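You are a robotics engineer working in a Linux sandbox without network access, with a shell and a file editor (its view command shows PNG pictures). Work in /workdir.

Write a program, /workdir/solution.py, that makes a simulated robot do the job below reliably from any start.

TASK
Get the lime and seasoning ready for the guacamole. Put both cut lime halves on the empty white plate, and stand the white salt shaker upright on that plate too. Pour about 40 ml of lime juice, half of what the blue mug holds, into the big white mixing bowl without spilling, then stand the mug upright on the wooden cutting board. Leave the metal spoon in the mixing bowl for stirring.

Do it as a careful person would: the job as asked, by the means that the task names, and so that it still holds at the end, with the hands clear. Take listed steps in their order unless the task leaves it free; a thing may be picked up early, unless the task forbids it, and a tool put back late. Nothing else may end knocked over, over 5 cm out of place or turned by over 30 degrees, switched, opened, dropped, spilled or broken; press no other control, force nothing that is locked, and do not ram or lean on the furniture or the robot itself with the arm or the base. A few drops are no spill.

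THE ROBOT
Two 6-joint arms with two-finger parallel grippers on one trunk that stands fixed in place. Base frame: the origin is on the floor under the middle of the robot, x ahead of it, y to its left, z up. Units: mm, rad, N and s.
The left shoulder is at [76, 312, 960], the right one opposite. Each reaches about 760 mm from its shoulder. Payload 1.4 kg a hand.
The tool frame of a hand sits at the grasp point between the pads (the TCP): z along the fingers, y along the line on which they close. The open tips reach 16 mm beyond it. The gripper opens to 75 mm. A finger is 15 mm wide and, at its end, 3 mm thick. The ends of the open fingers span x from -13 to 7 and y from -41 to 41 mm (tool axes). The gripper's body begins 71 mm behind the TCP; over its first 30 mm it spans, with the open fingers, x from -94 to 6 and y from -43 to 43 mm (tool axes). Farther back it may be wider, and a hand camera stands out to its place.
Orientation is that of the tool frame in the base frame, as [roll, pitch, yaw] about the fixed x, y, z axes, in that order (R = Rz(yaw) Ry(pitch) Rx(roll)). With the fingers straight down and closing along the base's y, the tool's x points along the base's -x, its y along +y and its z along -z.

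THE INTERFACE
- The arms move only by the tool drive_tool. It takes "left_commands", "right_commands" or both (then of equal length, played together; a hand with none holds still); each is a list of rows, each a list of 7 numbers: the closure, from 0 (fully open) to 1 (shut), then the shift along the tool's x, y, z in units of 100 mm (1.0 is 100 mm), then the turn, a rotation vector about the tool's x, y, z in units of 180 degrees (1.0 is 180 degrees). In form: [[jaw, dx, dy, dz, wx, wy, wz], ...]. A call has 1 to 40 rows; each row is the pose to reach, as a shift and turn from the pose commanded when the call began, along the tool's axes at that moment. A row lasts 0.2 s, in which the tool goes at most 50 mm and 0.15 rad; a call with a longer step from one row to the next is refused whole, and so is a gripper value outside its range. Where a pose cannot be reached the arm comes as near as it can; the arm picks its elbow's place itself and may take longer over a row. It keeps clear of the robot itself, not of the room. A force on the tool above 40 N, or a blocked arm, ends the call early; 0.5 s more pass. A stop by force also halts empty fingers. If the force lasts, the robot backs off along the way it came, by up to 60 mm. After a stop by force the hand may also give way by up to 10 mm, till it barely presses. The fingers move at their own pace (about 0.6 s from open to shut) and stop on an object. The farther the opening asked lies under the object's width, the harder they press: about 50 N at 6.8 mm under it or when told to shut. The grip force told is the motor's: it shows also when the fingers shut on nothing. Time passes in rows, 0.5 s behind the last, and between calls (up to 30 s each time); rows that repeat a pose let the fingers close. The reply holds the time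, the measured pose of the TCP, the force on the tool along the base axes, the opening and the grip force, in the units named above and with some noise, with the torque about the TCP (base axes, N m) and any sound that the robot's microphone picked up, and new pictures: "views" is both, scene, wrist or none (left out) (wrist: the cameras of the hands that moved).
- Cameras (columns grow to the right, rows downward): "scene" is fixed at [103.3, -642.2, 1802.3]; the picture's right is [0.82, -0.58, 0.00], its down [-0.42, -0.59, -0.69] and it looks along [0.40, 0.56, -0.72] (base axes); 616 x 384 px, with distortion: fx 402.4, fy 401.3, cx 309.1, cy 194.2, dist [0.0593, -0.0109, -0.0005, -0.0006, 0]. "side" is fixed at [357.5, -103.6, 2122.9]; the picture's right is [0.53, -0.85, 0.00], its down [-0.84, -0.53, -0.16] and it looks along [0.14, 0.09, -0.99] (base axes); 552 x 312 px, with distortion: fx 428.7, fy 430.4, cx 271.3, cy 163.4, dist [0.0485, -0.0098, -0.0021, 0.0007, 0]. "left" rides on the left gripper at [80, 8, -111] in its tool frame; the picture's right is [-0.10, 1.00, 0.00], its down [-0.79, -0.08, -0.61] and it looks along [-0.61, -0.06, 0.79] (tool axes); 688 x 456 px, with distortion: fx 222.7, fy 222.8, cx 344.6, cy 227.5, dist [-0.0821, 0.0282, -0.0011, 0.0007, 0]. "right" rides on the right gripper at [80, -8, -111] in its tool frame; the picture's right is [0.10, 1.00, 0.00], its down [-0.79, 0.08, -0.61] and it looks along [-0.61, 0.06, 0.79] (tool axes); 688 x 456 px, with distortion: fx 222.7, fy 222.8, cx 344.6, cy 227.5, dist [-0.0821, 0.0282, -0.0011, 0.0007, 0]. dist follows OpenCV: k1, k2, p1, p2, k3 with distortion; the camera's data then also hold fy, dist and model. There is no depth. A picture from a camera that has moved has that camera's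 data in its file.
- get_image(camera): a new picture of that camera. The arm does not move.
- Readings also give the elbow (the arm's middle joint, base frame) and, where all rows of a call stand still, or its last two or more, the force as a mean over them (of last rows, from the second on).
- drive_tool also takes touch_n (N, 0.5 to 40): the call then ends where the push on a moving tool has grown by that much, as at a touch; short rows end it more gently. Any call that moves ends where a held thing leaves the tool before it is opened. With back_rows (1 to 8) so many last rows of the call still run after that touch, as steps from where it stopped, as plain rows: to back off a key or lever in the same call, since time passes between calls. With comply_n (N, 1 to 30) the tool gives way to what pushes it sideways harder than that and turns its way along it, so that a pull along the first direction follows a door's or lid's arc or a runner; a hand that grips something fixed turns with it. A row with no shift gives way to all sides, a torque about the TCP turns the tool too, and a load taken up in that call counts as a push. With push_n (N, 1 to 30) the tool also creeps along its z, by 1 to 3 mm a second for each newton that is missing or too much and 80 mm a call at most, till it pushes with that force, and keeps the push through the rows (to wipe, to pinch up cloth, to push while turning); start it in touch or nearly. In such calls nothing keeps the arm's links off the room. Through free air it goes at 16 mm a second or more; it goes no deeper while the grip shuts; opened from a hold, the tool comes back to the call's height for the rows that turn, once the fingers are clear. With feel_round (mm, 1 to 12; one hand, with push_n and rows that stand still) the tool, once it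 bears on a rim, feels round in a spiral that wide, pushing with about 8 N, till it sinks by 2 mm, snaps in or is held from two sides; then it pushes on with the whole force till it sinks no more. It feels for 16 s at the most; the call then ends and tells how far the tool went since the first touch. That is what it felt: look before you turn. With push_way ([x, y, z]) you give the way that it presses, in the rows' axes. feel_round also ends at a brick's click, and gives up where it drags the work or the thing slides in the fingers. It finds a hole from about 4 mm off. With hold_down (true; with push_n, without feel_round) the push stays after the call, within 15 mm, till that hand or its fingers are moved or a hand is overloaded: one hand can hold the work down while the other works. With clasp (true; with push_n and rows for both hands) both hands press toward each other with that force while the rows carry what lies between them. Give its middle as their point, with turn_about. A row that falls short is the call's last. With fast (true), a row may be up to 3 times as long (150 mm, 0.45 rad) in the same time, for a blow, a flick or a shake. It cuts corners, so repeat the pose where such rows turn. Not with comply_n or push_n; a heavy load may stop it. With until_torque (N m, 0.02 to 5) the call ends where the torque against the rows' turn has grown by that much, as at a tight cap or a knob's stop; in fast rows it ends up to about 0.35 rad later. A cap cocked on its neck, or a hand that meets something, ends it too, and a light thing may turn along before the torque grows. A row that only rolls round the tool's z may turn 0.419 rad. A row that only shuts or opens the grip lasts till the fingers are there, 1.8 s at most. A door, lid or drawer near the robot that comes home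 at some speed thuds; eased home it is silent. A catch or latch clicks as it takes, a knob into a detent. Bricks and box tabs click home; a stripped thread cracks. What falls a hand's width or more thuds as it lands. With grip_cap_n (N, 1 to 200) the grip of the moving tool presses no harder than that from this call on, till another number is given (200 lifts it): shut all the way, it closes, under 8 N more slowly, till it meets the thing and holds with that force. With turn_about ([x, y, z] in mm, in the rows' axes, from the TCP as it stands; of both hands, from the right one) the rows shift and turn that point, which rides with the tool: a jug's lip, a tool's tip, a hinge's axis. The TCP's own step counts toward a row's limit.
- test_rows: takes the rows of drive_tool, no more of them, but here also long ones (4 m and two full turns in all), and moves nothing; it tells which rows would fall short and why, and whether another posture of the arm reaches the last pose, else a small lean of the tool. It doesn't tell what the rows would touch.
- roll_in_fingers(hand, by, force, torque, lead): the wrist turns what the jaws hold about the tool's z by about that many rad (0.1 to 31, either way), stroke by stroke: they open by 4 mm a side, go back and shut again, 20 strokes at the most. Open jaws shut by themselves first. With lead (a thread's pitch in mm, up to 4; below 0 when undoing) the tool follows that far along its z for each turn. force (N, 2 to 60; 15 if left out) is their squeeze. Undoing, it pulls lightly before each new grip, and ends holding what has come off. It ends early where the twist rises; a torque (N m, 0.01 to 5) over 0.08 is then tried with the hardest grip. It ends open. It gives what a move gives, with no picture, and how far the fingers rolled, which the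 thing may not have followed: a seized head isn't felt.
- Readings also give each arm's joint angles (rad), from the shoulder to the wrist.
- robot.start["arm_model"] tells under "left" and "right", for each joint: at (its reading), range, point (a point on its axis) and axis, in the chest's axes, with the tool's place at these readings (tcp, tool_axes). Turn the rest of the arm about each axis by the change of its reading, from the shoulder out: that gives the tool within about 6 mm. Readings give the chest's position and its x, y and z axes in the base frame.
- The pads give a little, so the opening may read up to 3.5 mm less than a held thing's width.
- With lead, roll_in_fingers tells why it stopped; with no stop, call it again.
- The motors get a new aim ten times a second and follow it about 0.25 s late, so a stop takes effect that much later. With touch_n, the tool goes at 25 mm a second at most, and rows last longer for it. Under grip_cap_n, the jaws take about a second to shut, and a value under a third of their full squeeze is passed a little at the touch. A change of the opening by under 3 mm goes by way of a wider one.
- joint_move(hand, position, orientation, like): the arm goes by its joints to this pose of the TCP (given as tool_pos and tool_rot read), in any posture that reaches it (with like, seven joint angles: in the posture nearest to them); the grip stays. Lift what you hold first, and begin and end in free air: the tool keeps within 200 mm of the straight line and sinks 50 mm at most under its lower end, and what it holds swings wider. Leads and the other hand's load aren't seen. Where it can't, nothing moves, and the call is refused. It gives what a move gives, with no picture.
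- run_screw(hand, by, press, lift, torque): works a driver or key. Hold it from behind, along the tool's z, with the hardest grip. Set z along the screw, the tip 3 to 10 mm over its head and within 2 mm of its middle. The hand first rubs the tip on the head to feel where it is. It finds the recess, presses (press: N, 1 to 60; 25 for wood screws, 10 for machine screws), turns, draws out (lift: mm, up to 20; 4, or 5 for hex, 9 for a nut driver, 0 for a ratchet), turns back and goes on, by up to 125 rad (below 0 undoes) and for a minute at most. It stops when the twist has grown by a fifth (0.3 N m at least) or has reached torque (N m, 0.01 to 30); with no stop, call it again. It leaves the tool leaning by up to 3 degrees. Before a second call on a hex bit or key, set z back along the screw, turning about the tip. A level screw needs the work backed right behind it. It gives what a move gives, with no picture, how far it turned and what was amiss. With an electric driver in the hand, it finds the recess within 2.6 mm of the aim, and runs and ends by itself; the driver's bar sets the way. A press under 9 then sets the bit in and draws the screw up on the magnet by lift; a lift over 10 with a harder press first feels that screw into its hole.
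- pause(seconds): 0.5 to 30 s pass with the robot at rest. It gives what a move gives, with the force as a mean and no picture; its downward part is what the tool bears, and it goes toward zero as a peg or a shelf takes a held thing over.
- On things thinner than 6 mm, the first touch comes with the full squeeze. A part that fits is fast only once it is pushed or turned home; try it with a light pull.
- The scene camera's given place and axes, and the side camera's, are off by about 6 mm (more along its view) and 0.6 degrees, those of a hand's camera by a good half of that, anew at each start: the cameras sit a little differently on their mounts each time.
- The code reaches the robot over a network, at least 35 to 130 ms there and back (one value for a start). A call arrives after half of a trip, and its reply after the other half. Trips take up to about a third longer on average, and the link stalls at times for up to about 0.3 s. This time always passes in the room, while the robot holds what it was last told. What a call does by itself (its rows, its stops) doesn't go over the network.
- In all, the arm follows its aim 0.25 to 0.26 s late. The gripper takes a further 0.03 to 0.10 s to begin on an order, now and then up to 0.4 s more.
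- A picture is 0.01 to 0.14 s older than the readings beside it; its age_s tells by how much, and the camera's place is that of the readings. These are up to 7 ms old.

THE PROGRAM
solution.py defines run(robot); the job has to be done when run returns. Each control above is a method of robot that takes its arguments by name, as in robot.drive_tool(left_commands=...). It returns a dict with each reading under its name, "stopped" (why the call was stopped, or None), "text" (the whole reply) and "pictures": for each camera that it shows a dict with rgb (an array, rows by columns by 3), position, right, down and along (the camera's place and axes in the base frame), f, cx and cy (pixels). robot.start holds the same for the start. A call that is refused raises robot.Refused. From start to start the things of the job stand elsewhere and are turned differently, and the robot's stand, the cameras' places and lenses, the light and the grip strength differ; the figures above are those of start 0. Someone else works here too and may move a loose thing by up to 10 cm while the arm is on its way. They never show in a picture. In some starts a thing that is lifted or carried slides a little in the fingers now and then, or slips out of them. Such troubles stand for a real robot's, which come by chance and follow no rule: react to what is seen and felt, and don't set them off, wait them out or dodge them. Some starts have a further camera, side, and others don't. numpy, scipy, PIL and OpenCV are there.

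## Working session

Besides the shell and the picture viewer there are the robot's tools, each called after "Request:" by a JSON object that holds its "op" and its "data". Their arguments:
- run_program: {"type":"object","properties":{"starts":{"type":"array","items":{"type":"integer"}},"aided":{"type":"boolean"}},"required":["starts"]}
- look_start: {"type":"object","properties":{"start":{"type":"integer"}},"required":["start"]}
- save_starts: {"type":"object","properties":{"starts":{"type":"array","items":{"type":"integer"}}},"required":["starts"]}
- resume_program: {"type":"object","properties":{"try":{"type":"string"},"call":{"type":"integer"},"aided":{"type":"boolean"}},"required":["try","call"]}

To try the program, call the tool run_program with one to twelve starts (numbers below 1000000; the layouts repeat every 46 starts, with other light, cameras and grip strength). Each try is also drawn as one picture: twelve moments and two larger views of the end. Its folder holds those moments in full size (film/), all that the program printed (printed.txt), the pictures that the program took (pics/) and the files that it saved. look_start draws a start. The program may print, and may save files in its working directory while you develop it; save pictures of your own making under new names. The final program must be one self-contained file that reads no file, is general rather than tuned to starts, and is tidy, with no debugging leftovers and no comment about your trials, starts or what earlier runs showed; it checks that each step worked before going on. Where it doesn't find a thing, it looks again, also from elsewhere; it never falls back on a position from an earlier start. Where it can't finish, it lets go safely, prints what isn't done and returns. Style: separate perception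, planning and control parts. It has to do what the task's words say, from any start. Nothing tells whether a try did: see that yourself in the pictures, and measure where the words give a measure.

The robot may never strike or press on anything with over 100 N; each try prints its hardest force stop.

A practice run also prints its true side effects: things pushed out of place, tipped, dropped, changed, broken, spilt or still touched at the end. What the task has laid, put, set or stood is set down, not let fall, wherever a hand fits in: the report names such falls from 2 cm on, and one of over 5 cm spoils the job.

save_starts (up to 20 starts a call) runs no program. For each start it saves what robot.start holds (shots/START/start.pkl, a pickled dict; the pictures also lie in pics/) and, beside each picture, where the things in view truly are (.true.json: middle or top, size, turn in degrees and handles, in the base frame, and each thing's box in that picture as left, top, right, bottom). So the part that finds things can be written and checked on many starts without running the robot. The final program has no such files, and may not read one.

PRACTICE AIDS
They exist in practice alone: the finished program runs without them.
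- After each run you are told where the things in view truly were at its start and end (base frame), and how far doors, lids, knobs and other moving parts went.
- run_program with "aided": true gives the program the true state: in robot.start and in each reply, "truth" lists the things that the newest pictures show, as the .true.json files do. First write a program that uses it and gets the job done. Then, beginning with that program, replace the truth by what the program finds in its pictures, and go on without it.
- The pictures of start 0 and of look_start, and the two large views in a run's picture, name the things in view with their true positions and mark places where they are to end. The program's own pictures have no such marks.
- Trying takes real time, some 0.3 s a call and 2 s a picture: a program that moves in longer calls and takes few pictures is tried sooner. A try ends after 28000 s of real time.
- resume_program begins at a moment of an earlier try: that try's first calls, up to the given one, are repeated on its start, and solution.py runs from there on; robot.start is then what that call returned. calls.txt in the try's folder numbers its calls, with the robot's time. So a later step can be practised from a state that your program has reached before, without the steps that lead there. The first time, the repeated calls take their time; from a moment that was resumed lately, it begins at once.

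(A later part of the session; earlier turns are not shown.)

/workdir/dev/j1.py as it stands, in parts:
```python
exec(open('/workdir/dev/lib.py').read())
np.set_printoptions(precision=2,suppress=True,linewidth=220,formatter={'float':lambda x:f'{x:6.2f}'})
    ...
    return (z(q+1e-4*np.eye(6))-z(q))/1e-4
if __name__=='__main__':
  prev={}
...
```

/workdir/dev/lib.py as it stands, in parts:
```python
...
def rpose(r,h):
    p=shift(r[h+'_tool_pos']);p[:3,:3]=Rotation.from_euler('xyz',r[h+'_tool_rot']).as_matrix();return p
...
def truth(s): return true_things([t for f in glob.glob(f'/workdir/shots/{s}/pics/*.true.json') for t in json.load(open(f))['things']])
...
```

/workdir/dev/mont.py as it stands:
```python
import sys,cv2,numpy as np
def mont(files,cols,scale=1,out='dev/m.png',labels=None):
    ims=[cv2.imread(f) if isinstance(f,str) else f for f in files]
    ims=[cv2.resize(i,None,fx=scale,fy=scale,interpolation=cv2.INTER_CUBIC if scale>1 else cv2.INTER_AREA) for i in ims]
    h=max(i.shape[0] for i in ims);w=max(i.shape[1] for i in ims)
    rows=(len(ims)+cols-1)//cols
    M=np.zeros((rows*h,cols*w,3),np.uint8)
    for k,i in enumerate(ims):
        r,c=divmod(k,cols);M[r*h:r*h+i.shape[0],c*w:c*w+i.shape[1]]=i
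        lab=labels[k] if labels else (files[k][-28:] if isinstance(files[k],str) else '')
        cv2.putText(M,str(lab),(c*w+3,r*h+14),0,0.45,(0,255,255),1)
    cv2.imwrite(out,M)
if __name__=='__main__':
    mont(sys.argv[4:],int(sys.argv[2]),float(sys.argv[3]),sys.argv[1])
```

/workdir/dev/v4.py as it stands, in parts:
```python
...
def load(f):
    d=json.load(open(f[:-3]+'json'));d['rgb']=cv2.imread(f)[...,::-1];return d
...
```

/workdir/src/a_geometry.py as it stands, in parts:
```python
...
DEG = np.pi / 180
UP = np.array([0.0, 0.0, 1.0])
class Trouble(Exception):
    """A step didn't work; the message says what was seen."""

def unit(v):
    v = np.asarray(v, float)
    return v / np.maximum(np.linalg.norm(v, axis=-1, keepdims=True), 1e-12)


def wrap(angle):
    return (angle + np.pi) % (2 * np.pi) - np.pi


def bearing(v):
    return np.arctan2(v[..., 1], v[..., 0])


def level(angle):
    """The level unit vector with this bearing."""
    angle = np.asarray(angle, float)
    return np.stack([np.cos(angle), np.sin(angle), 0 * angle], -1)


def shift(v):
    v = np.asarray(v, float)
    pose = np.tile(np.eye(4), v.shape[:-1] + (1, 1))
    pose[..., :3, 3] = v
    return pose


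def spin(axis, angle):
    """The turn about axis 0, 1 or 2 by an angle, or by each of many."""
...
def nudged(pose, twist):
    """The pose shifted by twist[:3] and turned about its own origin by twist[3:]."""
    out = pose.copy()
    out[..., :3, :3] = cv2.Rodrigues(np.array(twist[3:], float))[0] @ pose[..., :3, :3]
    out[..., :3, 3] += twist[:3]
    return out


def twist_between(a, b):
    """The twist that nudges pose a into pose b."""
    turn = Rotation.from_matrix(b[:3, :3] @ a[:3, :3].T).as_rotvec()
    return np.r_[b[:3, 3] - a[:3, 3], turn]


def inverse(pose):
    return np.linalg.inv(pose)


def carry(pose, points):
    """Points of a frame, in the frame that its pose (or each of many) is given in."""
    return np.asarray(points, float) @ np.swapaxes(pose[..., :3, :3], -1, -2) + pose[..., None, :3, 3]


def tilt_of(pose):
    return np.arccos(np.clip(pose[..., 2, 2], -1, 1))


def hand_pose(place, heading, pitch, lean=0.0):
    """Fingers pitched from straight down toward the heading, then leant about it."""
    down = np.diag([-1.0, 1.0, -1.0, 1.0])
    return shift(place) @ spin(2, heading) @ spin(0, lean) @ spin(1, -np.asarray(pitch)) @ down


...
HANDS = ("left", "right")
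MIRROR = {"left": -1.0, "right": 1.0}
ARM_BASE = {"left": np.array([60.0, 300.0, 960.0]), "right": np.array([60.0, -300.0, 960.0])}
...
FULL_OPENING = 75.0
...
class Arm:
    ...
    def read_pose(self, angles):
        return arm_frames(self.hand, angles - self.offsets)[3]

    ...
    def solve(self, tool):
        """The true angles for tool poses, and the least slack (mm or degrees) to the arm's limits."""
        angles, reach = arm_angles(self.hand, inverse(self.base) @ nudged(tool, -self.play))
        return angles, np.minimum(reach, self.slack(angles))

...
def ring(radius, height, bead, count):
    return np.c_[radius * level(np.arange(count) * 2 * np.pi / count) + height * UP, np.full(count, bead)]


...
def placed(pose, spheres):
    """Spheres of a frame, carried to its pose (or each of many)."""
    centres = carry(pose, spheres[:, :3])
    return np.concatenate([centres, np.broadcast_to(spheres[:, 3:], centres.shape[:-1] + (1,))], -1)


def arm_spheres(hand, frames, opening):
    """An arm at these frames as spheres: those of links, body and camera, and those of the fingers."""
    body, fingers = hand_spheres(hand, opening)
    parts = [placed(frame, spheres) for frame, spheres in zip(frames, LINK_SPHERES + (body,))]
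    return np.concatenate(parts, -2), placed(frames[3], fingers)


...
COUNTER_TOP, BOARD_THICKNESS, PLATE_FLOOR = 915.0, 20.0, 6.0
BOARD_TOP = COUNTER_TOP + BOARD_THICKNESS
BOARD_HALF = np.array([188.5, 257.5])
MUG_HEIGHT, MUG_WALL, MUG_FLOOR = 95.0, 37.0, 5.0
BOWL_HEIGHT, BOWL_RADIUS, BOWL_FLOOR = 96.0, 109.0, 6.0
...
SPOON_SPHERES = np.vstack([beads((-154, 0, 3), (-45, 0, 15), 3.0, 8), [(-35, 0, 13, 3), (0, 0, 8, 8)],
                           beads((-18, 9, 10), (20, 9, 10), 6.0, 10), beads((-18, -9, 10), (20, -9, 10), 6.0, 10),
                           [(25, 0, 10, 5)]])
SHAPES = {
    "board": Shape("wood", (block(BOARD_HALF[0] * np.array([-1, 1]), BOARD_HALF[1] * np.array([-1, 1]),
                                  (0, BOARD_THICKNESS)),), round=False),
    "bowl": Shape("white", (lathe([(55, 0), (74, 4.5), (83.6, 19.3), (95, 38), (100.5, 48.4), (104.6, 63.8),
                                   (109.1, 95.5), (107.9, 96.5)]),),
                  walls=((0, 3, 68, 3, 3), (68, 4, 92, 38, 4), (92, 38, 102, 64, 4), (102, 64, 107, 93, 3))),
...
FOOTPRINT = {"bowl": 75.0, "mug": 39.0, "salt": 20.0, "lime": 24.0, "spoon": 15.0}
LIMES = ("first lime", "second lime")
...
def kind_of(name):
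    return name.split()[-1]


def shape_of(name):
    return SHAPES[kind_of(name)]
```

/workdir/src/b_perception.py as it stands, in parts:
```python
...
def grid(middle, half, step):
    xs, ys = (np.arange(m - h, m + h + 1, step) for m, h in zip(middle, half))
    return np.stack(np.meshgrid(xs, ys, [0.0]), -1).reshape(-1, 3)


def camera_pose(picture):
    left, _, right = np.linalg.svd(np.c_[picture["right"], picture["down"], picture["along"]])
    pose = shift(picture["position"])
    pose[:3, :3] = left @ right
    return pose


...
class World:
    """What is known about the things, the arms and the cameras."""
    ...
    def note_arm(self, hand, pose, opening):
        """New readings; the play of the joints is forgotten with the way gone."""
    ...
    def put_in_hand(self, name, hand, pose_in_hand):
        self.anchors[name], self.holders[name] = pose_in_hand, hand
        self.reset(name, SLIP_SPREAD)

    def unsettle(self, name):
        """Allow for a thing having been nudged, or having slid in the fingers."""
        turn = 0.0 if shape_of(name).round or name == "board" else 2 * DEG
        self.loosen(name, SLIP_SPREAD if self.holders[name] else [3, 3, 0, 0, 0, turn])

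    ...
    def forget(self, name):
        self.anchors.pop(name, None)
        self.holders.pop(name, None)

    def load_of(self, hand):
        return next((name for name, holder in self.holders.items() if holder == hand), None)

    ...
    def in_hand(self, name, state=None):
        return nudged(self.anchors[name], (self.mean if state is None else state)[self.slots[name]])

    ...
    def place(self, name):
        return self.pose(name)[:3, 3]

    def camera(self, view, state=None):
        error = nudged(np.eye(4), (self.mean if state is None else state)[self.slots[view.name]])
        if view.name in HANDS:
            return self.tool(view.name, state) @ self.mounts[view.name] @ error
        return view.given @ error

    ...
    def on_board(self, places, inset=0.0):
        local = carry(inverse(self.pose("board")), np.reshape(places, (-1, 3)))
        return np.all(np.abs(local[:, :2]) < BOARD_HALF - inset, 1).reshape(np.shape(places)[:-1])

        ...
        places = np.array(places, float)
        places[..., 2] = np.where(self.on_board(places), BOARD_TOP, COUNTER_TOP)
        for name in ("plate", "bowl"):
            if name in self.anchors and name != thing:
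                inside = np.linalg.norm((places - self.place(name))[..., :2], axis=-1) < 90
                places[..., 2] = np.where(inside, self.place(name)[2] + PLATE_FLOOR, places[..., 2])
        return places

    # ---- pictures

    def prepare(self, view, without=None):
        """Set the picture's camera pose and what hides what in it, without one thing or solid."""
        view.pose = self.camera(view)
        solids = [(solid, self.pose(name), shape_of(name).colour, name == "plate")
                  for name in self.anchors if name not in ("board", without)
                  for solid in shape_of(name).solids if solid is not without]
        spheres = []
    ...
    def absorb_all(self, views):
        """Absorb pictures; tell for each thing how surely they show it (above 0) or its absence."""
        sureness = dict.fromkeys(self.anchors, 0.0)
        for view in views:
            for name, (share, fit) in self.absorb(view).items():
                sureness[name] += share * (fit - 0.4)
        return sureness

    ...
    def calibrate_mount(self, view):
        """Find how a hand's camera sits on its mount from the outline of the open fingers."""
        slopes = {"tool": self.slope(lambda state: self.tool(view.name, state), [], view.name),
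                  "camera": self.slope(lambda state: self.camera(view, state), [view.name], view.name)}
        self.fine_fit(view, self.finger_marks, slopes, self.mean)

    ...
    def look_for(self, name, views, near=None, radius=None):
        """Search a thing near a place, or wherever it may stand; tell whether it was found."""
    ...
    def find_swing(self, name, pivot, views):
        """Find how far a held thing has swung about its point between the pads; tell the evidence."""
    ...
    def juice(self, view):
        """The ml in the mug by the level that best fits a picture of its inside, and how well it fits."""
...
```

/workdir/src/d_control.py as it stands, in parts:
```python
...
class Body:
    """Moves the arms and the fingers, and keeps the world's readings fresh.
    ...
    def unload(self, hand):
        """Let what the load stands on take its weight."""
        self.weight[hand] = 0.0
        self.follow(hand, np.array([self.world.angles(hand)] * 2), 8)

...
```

```bash
cd /workdir && cat > src/c_planning.py <<'E'


# ======================================================================================
# PLANNING: many candidate poses are rated by reach and clearance; ways go by joint angles
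# ======================================================================================

ROOMY = 45.0  # a gap that is as good as any larger one
TRAVEL_GAP = 22.0
HOVER = 65.0  # how far before a grasp or a setting down the straight way begins
EASY = 1.2  # the cost of a plan that isn't worth bettering by a stop on the way
TURNS = np.arange(-180, 180, 7.5) * DEG
PARKED = {hand: hand_pose((270, -380 * MIRROR[hand], 1150), 0.0, 35 * DEG) for hand in HANDS}
PAD = np.array([1.0, 0.0, 10.0])  # the middle of the fingertips' pads
SPOON_PINCH = np.array([-130.0, 0.0, 4.5])


@dataclass
class Grip:
    opening: float  # on the way to the thing
    release: float  # on the way from it
    force: float
    widths: tuple  # the openings that a good hold may read


GRIPS = {"lime": Grip(74, 62, 14, (36, 54)), "salt": Grip(72, 60, 25, (30, 44)),
         "mug": Grip(36, 32, 60, (0.8, 22)), "spoon": Grip(34, 26, 3, (1.2, 16))}


class Room:
    """What an arm has to keep clear of."""

    def __init__(self, world, hand, without=()):
        names = [name for name in world.anchors if name not in without and world.holders[name] != hand]
        self.to_board = inverse(world.pose("board"))
        self.walls = [(inverse(world.pose(name)), shape_of(name).walls) for name in names if shape_of(name).walls]
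        self.balls = [placed(world.pose(name), shape_of(name).knobs) for name in names
                      if shape_of(name).knobs is not None]
        self.balls += [world.spheres(other) + [0, 0, 0, 15] for other in HANDS if other != hand]

    def ground_gap(self, spheres):
        """The least gap to counter and board."""
        beyond = np.abs(carry(self.to_board, spheres[..., :3]) - UP * BOARD_THICKNESS / 2)
        beyond -= np.r_[BOARD_HALF, BOARD_THICKNESS / 2]
        board = np.linalg.norm(np.maximum(beyond, 0), axis=-1) + np.minimum(beyond.max(-1), 0)
        return (np.minimum(board, spheres[..., 2] - COUNTER_TOP) - spheres[..., 3]).min(-1)

    def thing_gap(self, spheres):
        """The least gap to the things, to the other arm and to whatever stands behind the board."""
        centres, radii = spheres[..., :3].reshape(-1, 3), spheres[..., 3].ravel()
        gap = np.minimum(ROOMY + radii, BOARD_HALF[0] + 25 - carry(self.to_board, centres)[:, 0])
        for to_thing, walls in self.walls:
            local = carry(to_thing, centres)
            near = np.flatnonzero(np.linalg.norm(local, axis=1) < 150 + ROOMY + radii)
            section = np.c_[np.hypot(local[near, 0], local[near, 1]), local[near, 2]]
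            for r0, z0, r1, z1, thickness in walls:
                start, run = np.array([r0, z0]), np.array([r1 - r0, z1 - z0])
                nearest = start + np.clip((section - start) @ run / (run @ run), 0, 1)[:, None] * run
                gap[near] = np.minimum(gap[near], np.linalg.norm(section - nearest, axis=1) - thickness)
        for balls in self.balls:
            low, high = (balls[:, :3] - balls[:, 3:]).min(0), (balls[:, :3] + balls[:, 3:]).max(0)
            near = np.flatnonzero(np.linalg.norm(centres - np.clip(centres, low, high), axis=1) < ROOMY + radii)
            gap[near] = np.minimum(gap[near], (cdist(centres[near], balls[:, :3]) - balls[:, 3]).min(1))
        return (gap - radii).reshape(spheres.shape[:-1]).min(-1)

    def gap(self, spheres):
        return np.minimum(self.ground_gap(spheres), self.thing_gap(spheres))


def worry(margin, scale=5.0):
    """The cost of a small margin; endless where none is left."""
    return np.where(margin > 0, np.exp(-np.maximum(margin, 0) / scale), np.inf)


def add_cost(costs, cost_of, poses):
    """Add to the costs of those poses that aren't ruled out yet."""
    able = np.flatnonzero(np.isfinite(costs))
    if len(able):
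        costs[able] += cost_of(poses[able])


def combinations(*values):
    """Arrays that together run through every combination of the values."""
    return [array.ravel() for array in np.meshgrid(*values, indexing="ij")]


def backed_off(tool, distance):
    """Tool poses drawn back along the fingers and upward: the way of open fingers."""
    return shift(distance * unit(0.6 * UP - tool[..., :3, 2])) @ tool


def lifted(tool, distance):
    """Tool poses raised and drawn back a little: the way of a load."""
    return shift(distance * unit(3 * UP - tool[..., :3, 2])) @ tool


def straight_way(arm, start, goal):
    """Joint angles along the straight way between two tool poses."""
    twist = twist_between(start, goal)
    count = 1 + int(max(np.linalg.norm(twist[:3]) / 4, np.linalg.norm(twist[3:]) / DEG))
    return arm.solve(np.array([nudged(start, twist * k) for k in np.linspace(0, 1, count + 1)]))[0]


class Planner:
    """Plans for one arm in the room as it is known now, without some things."""

    def __init__(self, world, hand, without=()):
        self.world, self.hand, self.arm = world, hand, world.arm(hand)
        self.room = Room(world, hand, without)
        self.load = world.load_of(hand) if world.load_of(hand) not in without else None

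    def heading(self, place):
        return bearing(place - ARM_BASE[self.hand])

    def cost(self, tools, opening):
        """How near tool poses are to the arm's limits and to bumping into something."""
        def bumping(angles):
            body, fingers = arm_spheres(self.hand, self.arm.frames(angles), opening)
            return 2 * worry(self.room.gap(body)) + worry(self.room.thing_gap(fingers), 4.0)

        angles, slack = self.arm.solve(tools)
        costs = worry(slack - 0.5) + 0.1 * (angles[:, 4] - np.pi / 2) ** 2 + 0.03 * angles[:, 5] ** 2
        add_cost(costs, bumping, angles)
        return costs

    def visit_cost(self, tools, opening, costs=0.0):
        """The cost of coming to tool poses and of leaving them along the straight ways."""
        costs = costs + 0.3 * worry(self.arm.solve(lifted(tools, HOVER))[1] + 3)
        add_cost(costs, lambda tools: self.cost(tools, opening), tools)
        for distance in (12, 25, 45, HOVER):
            add_cost(costs, lambda tools: 0.15 * self.cost(backed_off(tools, distance), opening), tools)
        return costs

    def setting(self, name, in_hand, poses, costs):
        """The best of these poses for setting down a thing so held, and its cost."""
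        def load_cost(tools):
            spheres = [placed(lifted(tools, height) @ in_hand, shape_of(name).spheres) for height in (0, 15, 30)]
            return worry(self.room.thing_gap(np.concatenate(spheres, 1)) + 2, 8.0)

        tools = poses @ inverse(in_hand)
        costs = self.visit_cost(tools, GRIPS[kind_of(name)].release, costs)
        add_cost(costs, load_cost, tools)
        return poses[costs.argmin()], costs.min()

    def raised(self, angles, height):
        """A posture with the tool so much higher, drawn toward the robot as far as that needs."""
        tool = self.arm.frames(angles)[3]
        inward = -level(self.heading(tool[:3, 3]))
        across = np.cross(inward, UP)
        options = [nudged(tool, np.r_[height * UP + back * inward, -across * rise * DEG])
                   for back, rise in itertools.product((0, 20, 45, 80, 130), (0, 10, 20))]
        found, slack = self.arm.solve(np.array(options))
        return found[np.argmax(np.minimum(slack, 3))]

    def detours(self, start, goal):
        heights = (0, 30, 60, 100, 150, 200)
        outs, ins = ([end] + [self.raised(end, height) for height in heights[1:]] for end in (start, goal))
        for i, j in sorted(itertools.product(range(len(heights)), repeat=2), key=lambda ij: sum(ij) + max(ij)):
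            yield [start, outs[i], ins[j], goal]
        parked = self.arm.solve(PARKED[self.hand])[0]
        for i, j in itertools.product((1, 3, 5), repeat=2):
            yield [start, outs[i], np.r_[outs[i][0], parked[1:]], np.r_[ins[j][0], parked[1:]], ins[j], goal]

    def route(self, goal):
        """Joint angles from where the arm is to a tool pose, clear of everything and no higher than needed."""
        start, (goal, slack) = self.world.angles(self.hand), self.arm.solve(goal)
        if slack < -6:
            raise Trouble("the place is out of reach")
        best, best_lack = None, np.inf
        for stops in self.detours(start, goal):
            path = np.vstack([np.linspace(a, b, 2 + int(np.abs(b - a).max() / 0.02)) for a, b in zip(stops, stops[1:])])
            frames = self.arm.frames(path)
            parts = list(arm_spheres(self.hand, frames, self.world.opening[self.hand]))
            if self.load:
                poses = frames[3] @ self.world.in_hand(self.load)
                parts.append(placed(poses, shape_of(self.load).spheres))
                if self.load == "mug" and tilt_of(poses).max() > max(25 * DEG, tilt_of(poses[[0, -1]]).max() + DEG):
                    continue
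            way = np.r_[0, np.cumsum(np.linalg.norm(np.diff(frames[3][:, :3, 3], axis=0), axis=1))]
            gaps = np.array([self.room.gap(spheres) for spheres in parts])
            wanted = np.minimum(np.minimum(gaps[:, :1] + 0.2 * way, gaps[:, -1:] + 0.2 * (way[-1] - way)), TRAVEL_GAP)
            lack = (wanted - gaps).max()
            if lack < best_lack:
                best, best_lack = path, lack
            if lack < 2:
                break
        if best_lack > TRAVEL_GAP / 2:
            raise Trouble("there is no free way")
        return best


# ---- goals: goal(planner, name, in_hand) tells the best pose for a thing so held, and its cost


def on_plate(world, name):
    if name not in world.anchors or world.holders[name]:
        return False
    return np.linalg.norm((world.place(name) - world.place("plate"))[:2]) < (42 if name == "salt" else 68)


def all_turns(places, costs):
    """Upright poses at these places, turned every way, with the places' costs."""
    return (shift(places)[:, None] @ spin(2, TURNS)).reshape(-1, 4, 4), np.repeat(costs, len(TURNS))


def onto_plate(planner, name, in_hand):
    """The lime halves go side by side at the edge of the plate's floor, the salt where room is left."""
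    world = planner.world
    middle = world.place("plate") + PLATE_FLOOR * UP
    if name == "salt":
        spots = middle + np.vstack([[0, 0, 0], ring(15, 0, 0, 8)[:, :3], ring(28, 0, 0, 16)[:, :3]])
        return planner.setting(name, in_hand, *all_turns(spots, np.zeros(len(spots))))
    spots = middle + ring(43, 0, 0, 20)[:, :3]
    costs = 0.05 - 0.001 * (spots - middle)[:, 0]
    for other in LIMES:
        if other != name and on_plate(world, other):
            costs += ((np.linalg.norm((spots - world.place(other))[:, :2], axis=1) - 76) / 20) ** 2
    return planner.setting(name, in_hand, *all_turns(spots, costs))


def board_spots(world, name, step):
    """Places on the board that are well away from its edges and from the other things."""
    size, spots = FOOTPRINT[kind_of(name)], grid(world.place("board"), BOARD_HALF, step) + BOARD_TOP * UP
    spots = spots[world.on_board(spots, size + 20)]
    for other in world.anchors:
        if other not in (name, "board", "plate"):
            outline = carry(world.pose(other), np.vstack([solid.corners for solid in shape_of(other).solids]))
            spots = spots[cdist(spots[:, :2], outline[:, :2]).min(1) > size + 15]
            spots = spots[np.linalg.norm((spots - world.place(other))[:, :2], axis=1) > FOOTPRINT[kind_of(other)]]
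    return spots


def onto_board(planner, name, in_hand):
    """Somewhere in easy reach on the board, clear of the ways that the spoon has to take."""
    world = planner.world
    spots = board_spots(world, name, 30)
    costs = np.linalg.norm((spots - ARM_BASE[planner.hand])[:, :2], axis=1) / 1000
    if name != "spoon" and "spoon" in world.anchors:
        base = min(ARM_BASE.values(), key=lambda base: np.linalg.norm(base - world.place("spoon")))
        ways = np.vstack([np.linspace(base, world.place(end), 30) for end in ("spoon", "bowl")])
        costs += 1.5 * np.exp(-(cdist(spots[:, :2], ways[:, :2]).min(1) / 110) ** 2)
    best = np.argsort(costs)[:30]
    return planner.setting(name, in_hand, *all_turns(spots[best], costs[best]))


def into_bowl(planner, name, in_hand):
    """The spoon's head rests on the bowl's floor, and its handle is close over the rim."""
    floor = planner.world.place("bowl") + BOWL_FLOOR * UP
    heading, pitch, along = combinations(planner.heading(floor) + np.arange(-48, 49, 12) * DEG,
                                         np.arange(20, 87, 3) * DEG, np.arange(-35, 36, 10))
    poses = hand_pose([0, 0, 0], heading, pitch) @ in_hand
    poses[:, :3, 3] = floor + along[:, None] * level(heading)
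    spheres = placed(poses, SPOON_SPHERES)
    poses[:, 2, 3] += floor[2] - (spheres[..., 2] - spheres[..., 3]).min(1)
    slope = np.arctan2(-poses[:, 2, 0], np.sum(poses[:, :3, 0] * level(heading), 1))
    gap = planner.room.thing_gap(placed(poses, SPOON_SPHERES[SPOON_SPHERES[:, 0] < -60]))
    costs = np.where(slope > 15 * DEG, ((slope - 36 * DEG) / (22 * DEG)) ** 2 + worry(gap, 2.0) + gap / 60, np.inf)
    costs = planner.visit_cost(poses @ inverse(in_hand), GRIPS[name].release, costs)
    return poses[costs.argmin()], costs.min()


def hanging(planner, name, in_hand):
    """The spoon hangs from the fingers over the board, to be brought into the bowl later."""
    world, pivot = planner.world, shift(carry(in_hand, [SPOON_PINCH])[0])
    spots = board_spots(world, name, 25)
    index, pitch = combinations(np.arange(len(spots)), np.arange(5, 45, 5) * DEG)
    tools = hand_pose(spots[index] + 185 * UP, planner.heading(spots[index]), pitch)
    costs = pitch / (40 * DEG) + np.linalg.norm((spots[index] - world.place(name))[:, :2], axis=1) / 400
    add_cost(costs, lambda tools: planner.cost(tools, 10), tools)
    swung = pivot @ spin(1, -90 * DEG + pitch[costs.argmin()]) @ shift(-SPOON_PINCH)
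    return tools[costs.argmin()] @ in_hand, costs.min() + into_bowl(planner, name, swung)[1]


@dataclass
class Pour:
    """Ways of tilting the mug sideways about its lip; each field may hold many."""
    lip: np.ndarray  # the place over which the lip stays, as high as the mug's lowest point
    way: np.ndarray  # the bearing toward which the mug tilts
    side: np.ndarray  # 1 or -1: the lip is a quarter turn left or right of the handle

    def __getitem__(self, index):
        return Pour(self.lip[index], self.way[index], self.side[index])

    def pose(self, tilt):
        return (shift(self.lip + MUG_HEIGHT * np.cos(tilt) * UP) @ spin(2, self.way) @ spin(1, tilt)
                @ shift([-MUG_WALL, 0, -MUG_HEIGHT]) @ spin(2, -self.side * np.pi / 2))


def over_bowl(planner, name, in_hand):
    """The mug pours near the bowl's middle and stays above its rim; this tells a Pour, not a pose."""
    rim = planner.world.place("bowl") + BOWL_HEIGHT * UP
    offsets = np.vstack([[0, 0, 0], ring(25, 0, 0, 6)[:, :3], ring(50, 0, 0, 12)[:, :3]])
    index, height, way, side = combinations(np.arange(len(offsets)), (12, 24), np.arange(70, 170, 10) * DEG, (-1, 1))
    pours = Pour(rim + offsets[index] + height[:, None] * UP, planner.heading(rim) - side * way, side)
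    costs = (np.linalg.norm(offsets[index] + 12 * level(pours.way), axis=1) / 60) ** 4 + height / 150
    for tilt in np.array([80, 66, 48]) * DEG:
        add_cost(costs, lambda pours: planner.cost(pours.pose(tilt) @ inverse(in_hand), 14) / 2, pours)
        add_cost(costs, lambda pours: worry(planner.room.gap(placed(pours.pose(tilt), SHAPES[name].spheres))), pours)
    return pours[costs.argmin()], costs.min()


# ---- grasps


@dataclass
class Move:
    """A grasp and the goal that it is chosen for."""
    cost: float
    hand: str = None
    tool: np.ndarray = None
    goal: object = None


def holds_on(name, by_rim=False):
    """Lists of tool poses in a thing's frame, with their costs; those of one list hold it much alike."""
    kind = kind_of(name)
    if kind == "lime":
        return [(hand_pose(22 * UP, TURNS, pitch * DEG), 0.0) for pitch in (20, 28, 35, 41, 46, 50, 53)]
    if kind == "salt":
        return [(hand_pose(height * UP, TURNS, pitch * DEG) @ shift([3, 0, -depth]), cost)
                for height, depth, cost in ((68, 0, 0.0), (79, 4, 0.1), (84, 10, 0.5))
                for pitch in (40, 50, 58, 65, 71, 76, 80, 83)]
    if kind == "spoon":
        return [(hand_pose(SPOON_PINCH * [1, 1, 0] + UP * (6 * np.cos(pitch) + 5 * np.sin(pitch)),
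                           [end + askew * DEG], pitch) @ shift(-PAD), (askew / 35) ** 2)
                for end in (0, np.pi) for askew in range(-36, 37, 12) for pitch in np.arange(0, 50, 8) * DEG]
    if by_rim:
        return [(hand_pose((MUG_HEIGHT - 11) * UP + side * MUG_WALL * level(part + np.pi / 2), part, pitch * DEG)
                 @ shift([2, 0, -2]), 0.0)
                for side in (-1, 1) for pitch in (10, 25, 40, 55) for part in np.array_split(TURNS, 16)]
    return [(hand_pose([[61, 0, 55]], np.pi, pitch * DEG), 0.0) for pitch in (40, 48, 55, 62, 68, 74)]


def plan_grasp(world, name, goal, holds):
    """The move that is best for taking the thing and for the goal after that."""
    pose, best = world.pose(name), Move(np.inf)
    options = []
    for hand in HANDS:
        taker, carrier = Planner(world, hand), Planner(world, hand, [name])
        for tools, extra in holds:
            costs = taker.visit_cost(pose @ tools, GRIPS[kind_of(name)].opening, extra)
            options.append((costs.min(), carrier, tools[costs.argmin()]))
    for cost, carrier, tool in sorted(options, key=lambda option: option[0])[:20]:
        if cost < best.cost:
            cost += goal(carrier, name, inverse(tool))[1]
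            best = min(best, Move(cost, carrier.hand, pose @ tool, goal), key=lambda move: move.cost)
    return best


def stop_on_the_way(world, name, goal):
    """A goal: a pose on the board from which the thing is easily brought to this goal."""
    spots = np.vstack([world.place(name), board_spots(world, name, 45)])
    apart = np.linalg.norm((spots - world.place(name))[:, :2], axis=1)
    spots = spots[np.argsort(apart)[:12 if name == "mug" else 40]]
    poses, costs = all_turns(spots, np.full(len(spots), np.inf))
    for hand in HANDS:
        planner = Planner(world, hand, [name])
        options = [(extra + goal(planner, name, inverse(tools[0]))[1], tools[0]) for tools, extra in holds_on(name)]
        for rest, tool in sorted(options, key=lambda option: option[0])[:4]:
            costs = np.minimum(costs, planner.visit_cost(poses @ tool, GRIPS[kind_of(name)].opening, rest))
    if shape_of(name).round:
        costs = np.repeat(costs.reshape(len(spots), -1).min(1), len(TURNS))
    return lambda planner, name, in_hand: planner.setting(name, in_hand, poses, costs)


def plan_move(world, name, goal):
    """The move to the goal or, where that is hard, to a stop from which it is easier."""
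    move = plan_grasp(world, name, goal, holds_on(name))
    if move.cost > EASY and name != "spoon":
        stop = stop_on_the_way(world, name, goal)
        holds = holds_on(name) + (holds_on(name, by_rim=True) if name == "mug" else [])
        detour = plan_grasp(world, name, stop, holds)
        if detour.cost + 0.4 < move.cost:
            return detour
    if not move.hand:
        raise Trouble(f"the {name} is out of reach")
    return move


def plan_look(world, point, slant):
    """A free hand and a tool pose from which its camera looks down on a point at about this slant."""
    best = Move(np.inf)
    for hand in (hand for hand in HANDS if not world.load_of(hand)):
        planner = Planner(world, hand)
        heading, pitch, aside, distance = combinations(planner.heading(point) + np.array([-30, 0, 30]) * DEG,
                                                       np.arange(5, 60, 6) * DEG, np.array([14, 22, 30, 36]) * DEG,
                                                       (150, 180, 220, 270, 330))
        tools = hand_pose([0, 0, 0], heading, pitch)
        cameras = tools @ world.mounts[hand] @ spin(0, aside)
        tools[:, :3, 3] = point - distance[:, None] * cameras[:, :3, 2] - cameras[:, :3, 3]
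        costs = ((np.arccos(-cameras[:, 2, 2]) - slant) / (20 * DEG)) ** 2 + distance / 400
        add_cost(costs, lambda tools: planner.cost(tools, FULL_OPENING), tools)
        add_cost(costs, lambda tools: planner.cost(shift(-18 * UP) @ tools, FULL_OPENING), tools)
        add_cost(costs, lambda tools: worry(tools[:, 2, 3] - BOARD_TOP - 50), tools)
        best = min(best, Move(costs.min(), hand, tools[costs.argmin()]), key=lambda move: move.cost)
    if not best.hand:
        raise Trouble("no hand can look there")
    return best
E
cat > src/e_job.py <<'E'


# ======================================================================================
# THE JOB: each step is done, checked, and tried anew where the check fails
# ======================================================================================

SURE = 0.04  # the least sureness at which pictures confirm a thing
TRIES = 5
JUICE_TO_KEEP, JUICE_SLACK = 40.0, 8.0
# The mug's tilt at which it is still safe to carry, at which it is about to pour, and at which half is left.
CARRY_TILT, READY_TILT, HALF_TILT = 48 * DEG, 61 * DEG, 75.4 * DEG
ML_FOR_A_RAD = 4.3 / DEG
SPOON_GRIP = 25.0


class Job:
    def __init__(self, robot):
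        self.world = World()
        self.body = Body(robot, self.world)
        self.views = []
        self.pour_tilt, self.poured, self.juice_checked = HALF_TILT, False, False

    # ---- seeing

    def look(self, *cameras, at=()):
        """Take pictures. Search anew for the things looked at, and for others that have moved.

        Tell whether the pictures confirm all the things that were looked at.
        """
        world = self.world
        for name in world.anchors:
            if name in at or world.holders[name]:
                world.unsettle(name)
        self.views = [self.body.picture(camera) for camera in cameras]
        sureness = world.absorb_all(self.views)
        doubted = [name for name, sure in sureness.items() if not world.holders[name]
                   and sure < (SURE if name in at else -0.15 if "scene" in cameras else -1)]
        if doubted:
            self.views += [self.body.picture(camera) for camera in self.body.cameras if camera not in cameras]
            for name in doubted:
                world.look_for(name, self.views, world.place(name), 130)
            sureness = world.absorb_all(self.views)
        return all(sureness[name] > SURE for name in at)

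    def inspect(self, point, slant=30 * DEG, at=()):
        """Look down on a point with a hand's camera."""
        move = plan_look(self.world, point, slant)
        self.make_room(move.hand)
        self.travel(move.hand, move.tool)
        return self.look(move.hand, at=at)

    def survey(self):
        """Find the things that aren't known, from the parked hands and then from above the board."""
        world = self.world
        self.views = [self.body.picture(camera) for camera in (*self.body.cameras, *HANDS)]
        for view in self.views[-2:]:
            if world.opening[view.name] > 70:
                world.calibrate_mount(view)
        missing = world.survey(self.views)
        for across in (0, -200, 200, -400):
            if missing and "board" in world.anchors:
                fixed = self.views[:len(self.body.cameras)]
                self.inspect(carry(world.pose("board"), [[0, across, BOARD_THICKNESS]])[0], 45 * DEG)
                self.views = fixed + self.views
                missing = world.survey(self.views)

    def need(self, *names):
        if any(name not in self.world.anchors for name in names):
            self.survey()
        for name in names:
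            if name not in self.world.anchors:
                raise Trouble(f"the {name} can't be found")

    # ---- moving

    def rise(self):
        """Bring the hands up from wherever they hang, and park them."""
        for hand in HANDS:
            tool = self.world.tool(hand)
            if tool[2, 3] < BOARD_TOP + 60:
                options = hand_pose([tool[0, 3] - 10, tool[1, 3], BOARD_TOP + 60], 0.0, np.arange(10, 60, 5) * DEG)
                slack = self.world.arm(hand).solve(options)[1]
                self.body.slide(hand, options[np.argmax(np.minimum(slack, 5))], 35)
            self.body.slide(hand, PARKED[hand], 35)

    def travel(self, hand, tool, without=()):
        path = Planner(self.world, hand, without).route(tool)
        self.body.follow(hand, path, 22 if self.world.load_of(hand) else 34)
        self.body.settle(hand, tool, 8.0, 2)

    def slide(self, hand, tool, pace, tolerance):
        self.body.slide(hand, tool, pace, keep_bias=True)
        self.body.settle(hand, tool, tolerance)

    def park(self, hand):
        if np.linalg.norm(self.world.tool(hand)[:3, 3] - PARKED[hand][:3, 3]) > 40:
            self.travel(hand, PARKED[hand])

    def make_room(self, hand):
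        for other in HANDS:
            if other != hand:
                self.park(other)

    # ---- taking and setting down

    def approach(self, name, hand, tool):
        """Bring the open fingers round a thing, looking twice on the way."""
        world, planned = self.world, self.world.pose(name)
        self.make_room(hand)
        self.body.open(hand, GRIPS[kind_of(name)].opening)
        self.travel(hand, backed_off(tool, HOVER))
        for cameras, distance, tolerance in (((hand, "scene"), 25, 3.0), ((hand,), 0, 1.5)):
            if not self.look(*cameras, at=[name]):
                world.forget(name)
                raise Trouble(f"the {name} isn't where it was")
            moved = twist_between(planned, world.pose(name)) * ([1, 1, 1, 0, 0, not shape_of(name).round])
            aim = nudged(planned, moved) @ inverse(planned) @ tool
            miss = twist_between(tool, aim)
            if np.linalg.norm(miss[:3]) > 14 or np.linalg.norm(miss[3:]) > 15 * DEG:
                raise Moved(f"the {name} has moved")
            self.slide(hand, backed_off(aim, distance), 12, tolerance)

    def take(self, name, move):
        world, body, hand, grip = self.world, self.body, move.hand, GRIPS[kind_of(name)]
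        self.approach(name, hand, move.tool)
        width = body.squeeze(hand, grip.force)
        if not grip.widths[0] < width < grip.widths[1]:
            raise Trouble(f"the fingers shut to {width:.0f} mm on the {name}")
        tool = world.tool(hand)
        world.put_in_hand(name, hand, inverse(tool) @ world.pose(name))
        body.weight[hand] = shape_of(name).weight
        body.slide(hand, lifted(tool, HOVER), 14)
        if name != "spoon":
            body.weigh(hand)
            body.settle(hand, lifted(tool, HOVER), 8.0, 1)
            self.look(hand)

    def aim_at(self, name, goal):
        """What the goal tells for the held thing as it is held now."""
        world = self.world
        aim, cost = goal(Planner(world, world.holders[name]), name, world.in_hand(name))
        if not np.isfinite(cost):
            raise Trouble(f"there is no place for the {name} in reach")
        return aim

    def set_down(self, name, goal):
        world, hand = self.world, self.world.holders[name]
        self.travel(hand, lifted(self.aim_at(name, goal) @ inverse(world.in_hand(name)), HOVER))
        self.look(hand, "scene")
        pose = self.aim_at(name, goal)
        hover = lifted(pose @ inverse(world.in_hand(name)), HOVER)
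        if np.linalg.norm(twist_between(world.tool(hand), hover) * [1, 1, 1, 150, 150, 150]) > 25:
            self.travel(hand, hover)
        self.slide(hand, lifted(pose @ inverse(world.in_hand(name)), 20), 12, 3.0)
        self.look(hand)
        tool = pose @ inverse(world.in_hand(name))
        self.body.slide(hand, shift(-2 * UP) @ tool, 6, keep_bias=True)
        self.body.settle(hand, tool, 3.0, 2)
        self.let_go(name, pose)

    def let_go(self, name, pose):
        world, body, hand = self.world, self.body, self.world.holders[name]
        body.unload(hand)
        world.put(name, pose, 4.0)
        body.open(hand, GRIPS[kind_of(name)].release)
        body.slide(hand, backed_off(world.tool(hand), HOVER), 14)
        if name != "spoon" and not self.look(hand, at=[name]):
            world.forget(name)
            raise Trouble(f"the {name} isn't where it was set down")

    def fetch(self, name, goal):
        """Take a thing in a way that suits the goal, setting it down on the way where that helps."""
        for _ in range(4):
            move = plan_move(self.world, name, goal)
            self.take(name, move)
            if move.goal is goal:
                return
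            self.set_down(name, move.goal)
        raise Trouble(f"no good hold on the {name} was found")

    # ---- the steps

    def put_on_plate(self, name):
        self.need("plate", name)
        self.fetch(name, onto_plate)
        self.set_down(name, onto_plate)

    def tilt_mug(self, pour, tilt, pace, tolerance):
        world, hand = self.world, self.world.holders["mug"]
        self.slide(hand, pour.pose(tilt) @ inverse(world.in_hand("mug")), pace, tolerance)

    def pour(self):
        world, body = self.world, self.body
        self.need("bowl", "mug")
        self.inspect(world.place("mug") + MUG_HEIGHT * UP, 22 * DEG, at=["mug"])
        world.juice(self.views[0])
        self.fetch("mug", over_bowl)
        hand = world.holders["mug"]
        for _ in range(3):
            pour, bowl = self.aim_at("mug", over_bowl), world.place("bowl")
            self.travel(hand, pour.pose(CARRY_TILT) @ inverse(world.in_hand("mug")))
            if self.look(hand, "scene", at=["bowl"]) and np.linalg.norm(world.place("bowl") - bowl) < 10:
                break
        else:
            raise Trouble("the bowl isn't under the mug")
        self.tilt_mug(pour, READY_TILT, 8, 3.0)
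        self.look(hand, *body.cameras)
        self.tilt_mug(pour, self.pour_tilt - 2 * DEG, 2.5, 10.0)
        for _ in range(4):
            short = self.pour_tilt - tilt_of(world.pose("mug"))
            if short > 0.25 * DEG:
                lip = shift(carry(pour.pose(self.pour_tilt), [MUG_HEIGHT * UP])[0]) @ spin(2, pour.way)
                body.slide(hand, lip @ spin(1, short) @ inverse(lip) @ world.tool(hand), 2.5, keep_bias=True)
        self.poured = True
        body.wait(1.0)
        self.tilt_mug(pour, CARRY_TILT, 10, 10.0)
        self.set_down("mug", onto_board)

    def check_juice(self):
        world = self.world
        self.inspect(world.place("mug") + MUG_HEIGHT * UP, 22 * DEG, at=["mug"])
        left, fit = world.juice(self.views[0])

    def lay_spoon(self):
        world, body = self.world, self.body
        self.need("bowl", "spoon")
        self.inspect(carry(world.pose("spoon"), [[-60, 0, 0]])[0], at=["spoon"])
        move = plan_move(world, "spoon", hanging)
        self.take("spoon", move)
        hand = move.hand
        self.travel(hand, self.aim_at("spoon", hanging) @ inverse(world.in_hand("spoon")), without=["spoon"])
        body.wait(1.0)
        body.squeeze(hand, SPOON_GRIP)
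        world.find_swing("spoon", SPOON_PINCH, [body.picture(camera) for camera in (hand, *body.cameras)])
        self.look(hand)
        self.set_down("spoon", into_bowl)
E
python - <<'E'
def sub(f,a,b,n=1):
    s=open(f).read();assert s.count(a)>=1,(f,a);open(f,'w').write(s.replace(a,b,n))
sub('/workdir/src/a_geometry.py','''def unit(v):''','''class Moved(Trouble):
    """A thing is no longer where the plan had it."""


def unit(v):''')
E
cat > dev/mock.py <<'E'
exec(open('/workdir/dev/lib.py').read())
import traceback
MOUNT={h:inverse(rpose(start(0),h))@camera_pose(start(0)['pictures'][h]) for h in HANDS}
def desc(h,t):
    z=t[:3,2];return f"{h[0]} p{np.arccos(-z[2])/DEG:.0f} h{wrap(bearing(t[:3,1])-np.pi/2-bearing(t[:3,3]-ARM_BASE[h]))/DEG:.0f}"
class MB(Body):
    def __init__(s,w):
        s.world=w;w.mounts=MOUNT
        for h in HANDS:w.note_arm(h,PARKED[h],75.)
        s.weight=dict.fromkeys(HANDS,0.);s.cameras=['scene']
    def follow(s,h,path,pace,keep_bias=False):s.world.note_arm(h,s.world.arm(h).read_pose(path[-1]),s.world.opening[h])
    def weigh(s,h):pass
    def wait(s,t):pass
    def picture(s,c):pass
    def settle(s,*a):pass
    def open(s,h,o):s.world.opening[h]=o
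    def squeeze(s,h,f):s.world.opening[h]={14:48,25:40,60:13,3:11}[f] if not s.world.load_of(h) else 11;return s.world.opening[h]
class MJ(Job):
    def __init__(s,n):
        Job.__init__.__globals__['Body']=lambda r,w:MB(w)
        Job.__init__(s,None);s.out=[];s.views=[None]
        for k,p in truth(n).items():s.world.put(k,p,1.)
    def look(s,*a,**k):return True
    def take(s,n,m):
        s.out.append(f"{n[:3]}{'' if m.goal.__name__!='<lambda>' else '*'} {m.cost:.1f} {desc(m.hand,m.tool)}");Job.take(s,n,m)
    def let_go(s,n,p):
        h=s.world.holders[n];s.out[-1]+=' > '+desc(h,s.world.tool(h))+(f' s{np.arcsin(-p[2,0])/DEG:.0f}' if n=='spoon' else '');Job.let_go(s,n,p)
    def inspect(s,p,*a,**k):
        Job.inspect(s,p,*a,**k);s.out.append(f"see {plan_look(s.world,p,a[0] if a else 30*DEG).cost:.1f}")
World.juice=lambda w,v:(40. ,1.)
def _swing(w,n,piv,views):
    h=w.holders[n];t=w.tool(h);p=shift(carry(w.pose(n),[piv])[0]);o=[p@t[:3,:3].tolist().__class__ and 0 for _ in ()]
    held=w.in_hand(n);pv=shift(carry(held,[piv])[0]);opts=pv@spin(1,np.arange(-180,180,2)*DEG)@inverse(pv)@held
    k=(t@opts)[:,2,0].argmin();w.put_in_hand(n,h,opts[k]);return 1.
World.find_swing=_swing
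if __name__=='__main__':
  for n in eval(sys.argv[1]):
    j=MJ(n);w=j.world;t0=time.process_time()
    steps=[(lambda k=k:j.put_on_plate(k)) for k in sorted(LIMES,key=lambda k:w.place(k)[0])+['salt']]+[j.pour,j.check_juice,j.lay_spoon,lambda:[j.park(h) for h in HANDS]]
    for st in steps:
        try:st()
        except Trouble as e:
            j.out.append('!!'+str(e)+' @'+'/'.join(f.name for f in traceback.extract_tb(e.__traceback__)[1:]))
            for h in HANDS:
                if w.load_of(h):w.forget(w.load_of(h))
                w.note_arm(h,PARKED[h],75.)
    print(n,f'{time.process_time()-t0:.0f}s',' | '.join(j.out),flush=True)
E
export OMP_NUM_THREADS=1 OPENBLAS_NUM_THREADS=1; timeout 500 python dev/mock.py "[0,38,4,11]"
```

```text
0 13s fir 0.5 r p46 h1 > r p46 h14 | sec 1.3 r p46 h3 > r p46 h-7 | sal 0.4 r p71 h-1 > r p71 h-12 | see 2.2 | mug* 0.5 r p40 h-29 > r p40 h24 | mug 0.3 l p68 h-16 > l p68 h1 | see 2.2 | see 1.3 | spo 1.8 l p48 h-3 > l p86 h-3 s43
38 11s fir 0.5 r p46 h1 > r p46 h11 | sec 1.5 r p50 h3 > r p50 h-0 | sal 2.2 r p76 h12 > r p76 h28 | see 3.1 | mug 0.3 r p68 h-18 > r p68 h-0 | see 1.6 | see 0.9 | spo 1.7 l p48 h0 > l p86 h-3 s39
4 17s fir* 0.6 l p46 h0 > l p46 h0 | !!the first lime is out of reach @<lambda>/put_on_plate/fetch/plan_move | sec* 1.6 l p53 h-1 > l p53 h-0 | !!the second lime is out of reach @<lambda>/put_on_plate/fetch/plan_move | !!the salt is out of reach @<lambda>/put_on_plate/fetch/plan_move | see 2.2 | mug* 0.7 l p40 h43 > l p40 h-25 | mug 0.5 l p62 h53 > l p62 h-5 | see 5.2 | see 1.5 | spo 1.9 l p40 h-27 > l p86 h0 s44
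11 9s fir 0.5 r p46 h-3 > r p46 h10 | sec 1.7 r p50 h-0 > r p50 h-2 | !!the salt is out of reach @<lambda>/put_on_plate/fetch/plan_move | see 2.8 | mug* 1.1 l p40 h6 > l p40 h-36 | mug 0.9 r p68 h33 > r p68 h3 | see 3.1 | see 2.1 | !!the spoon is out of reach @lay_spoon/plan_move
```

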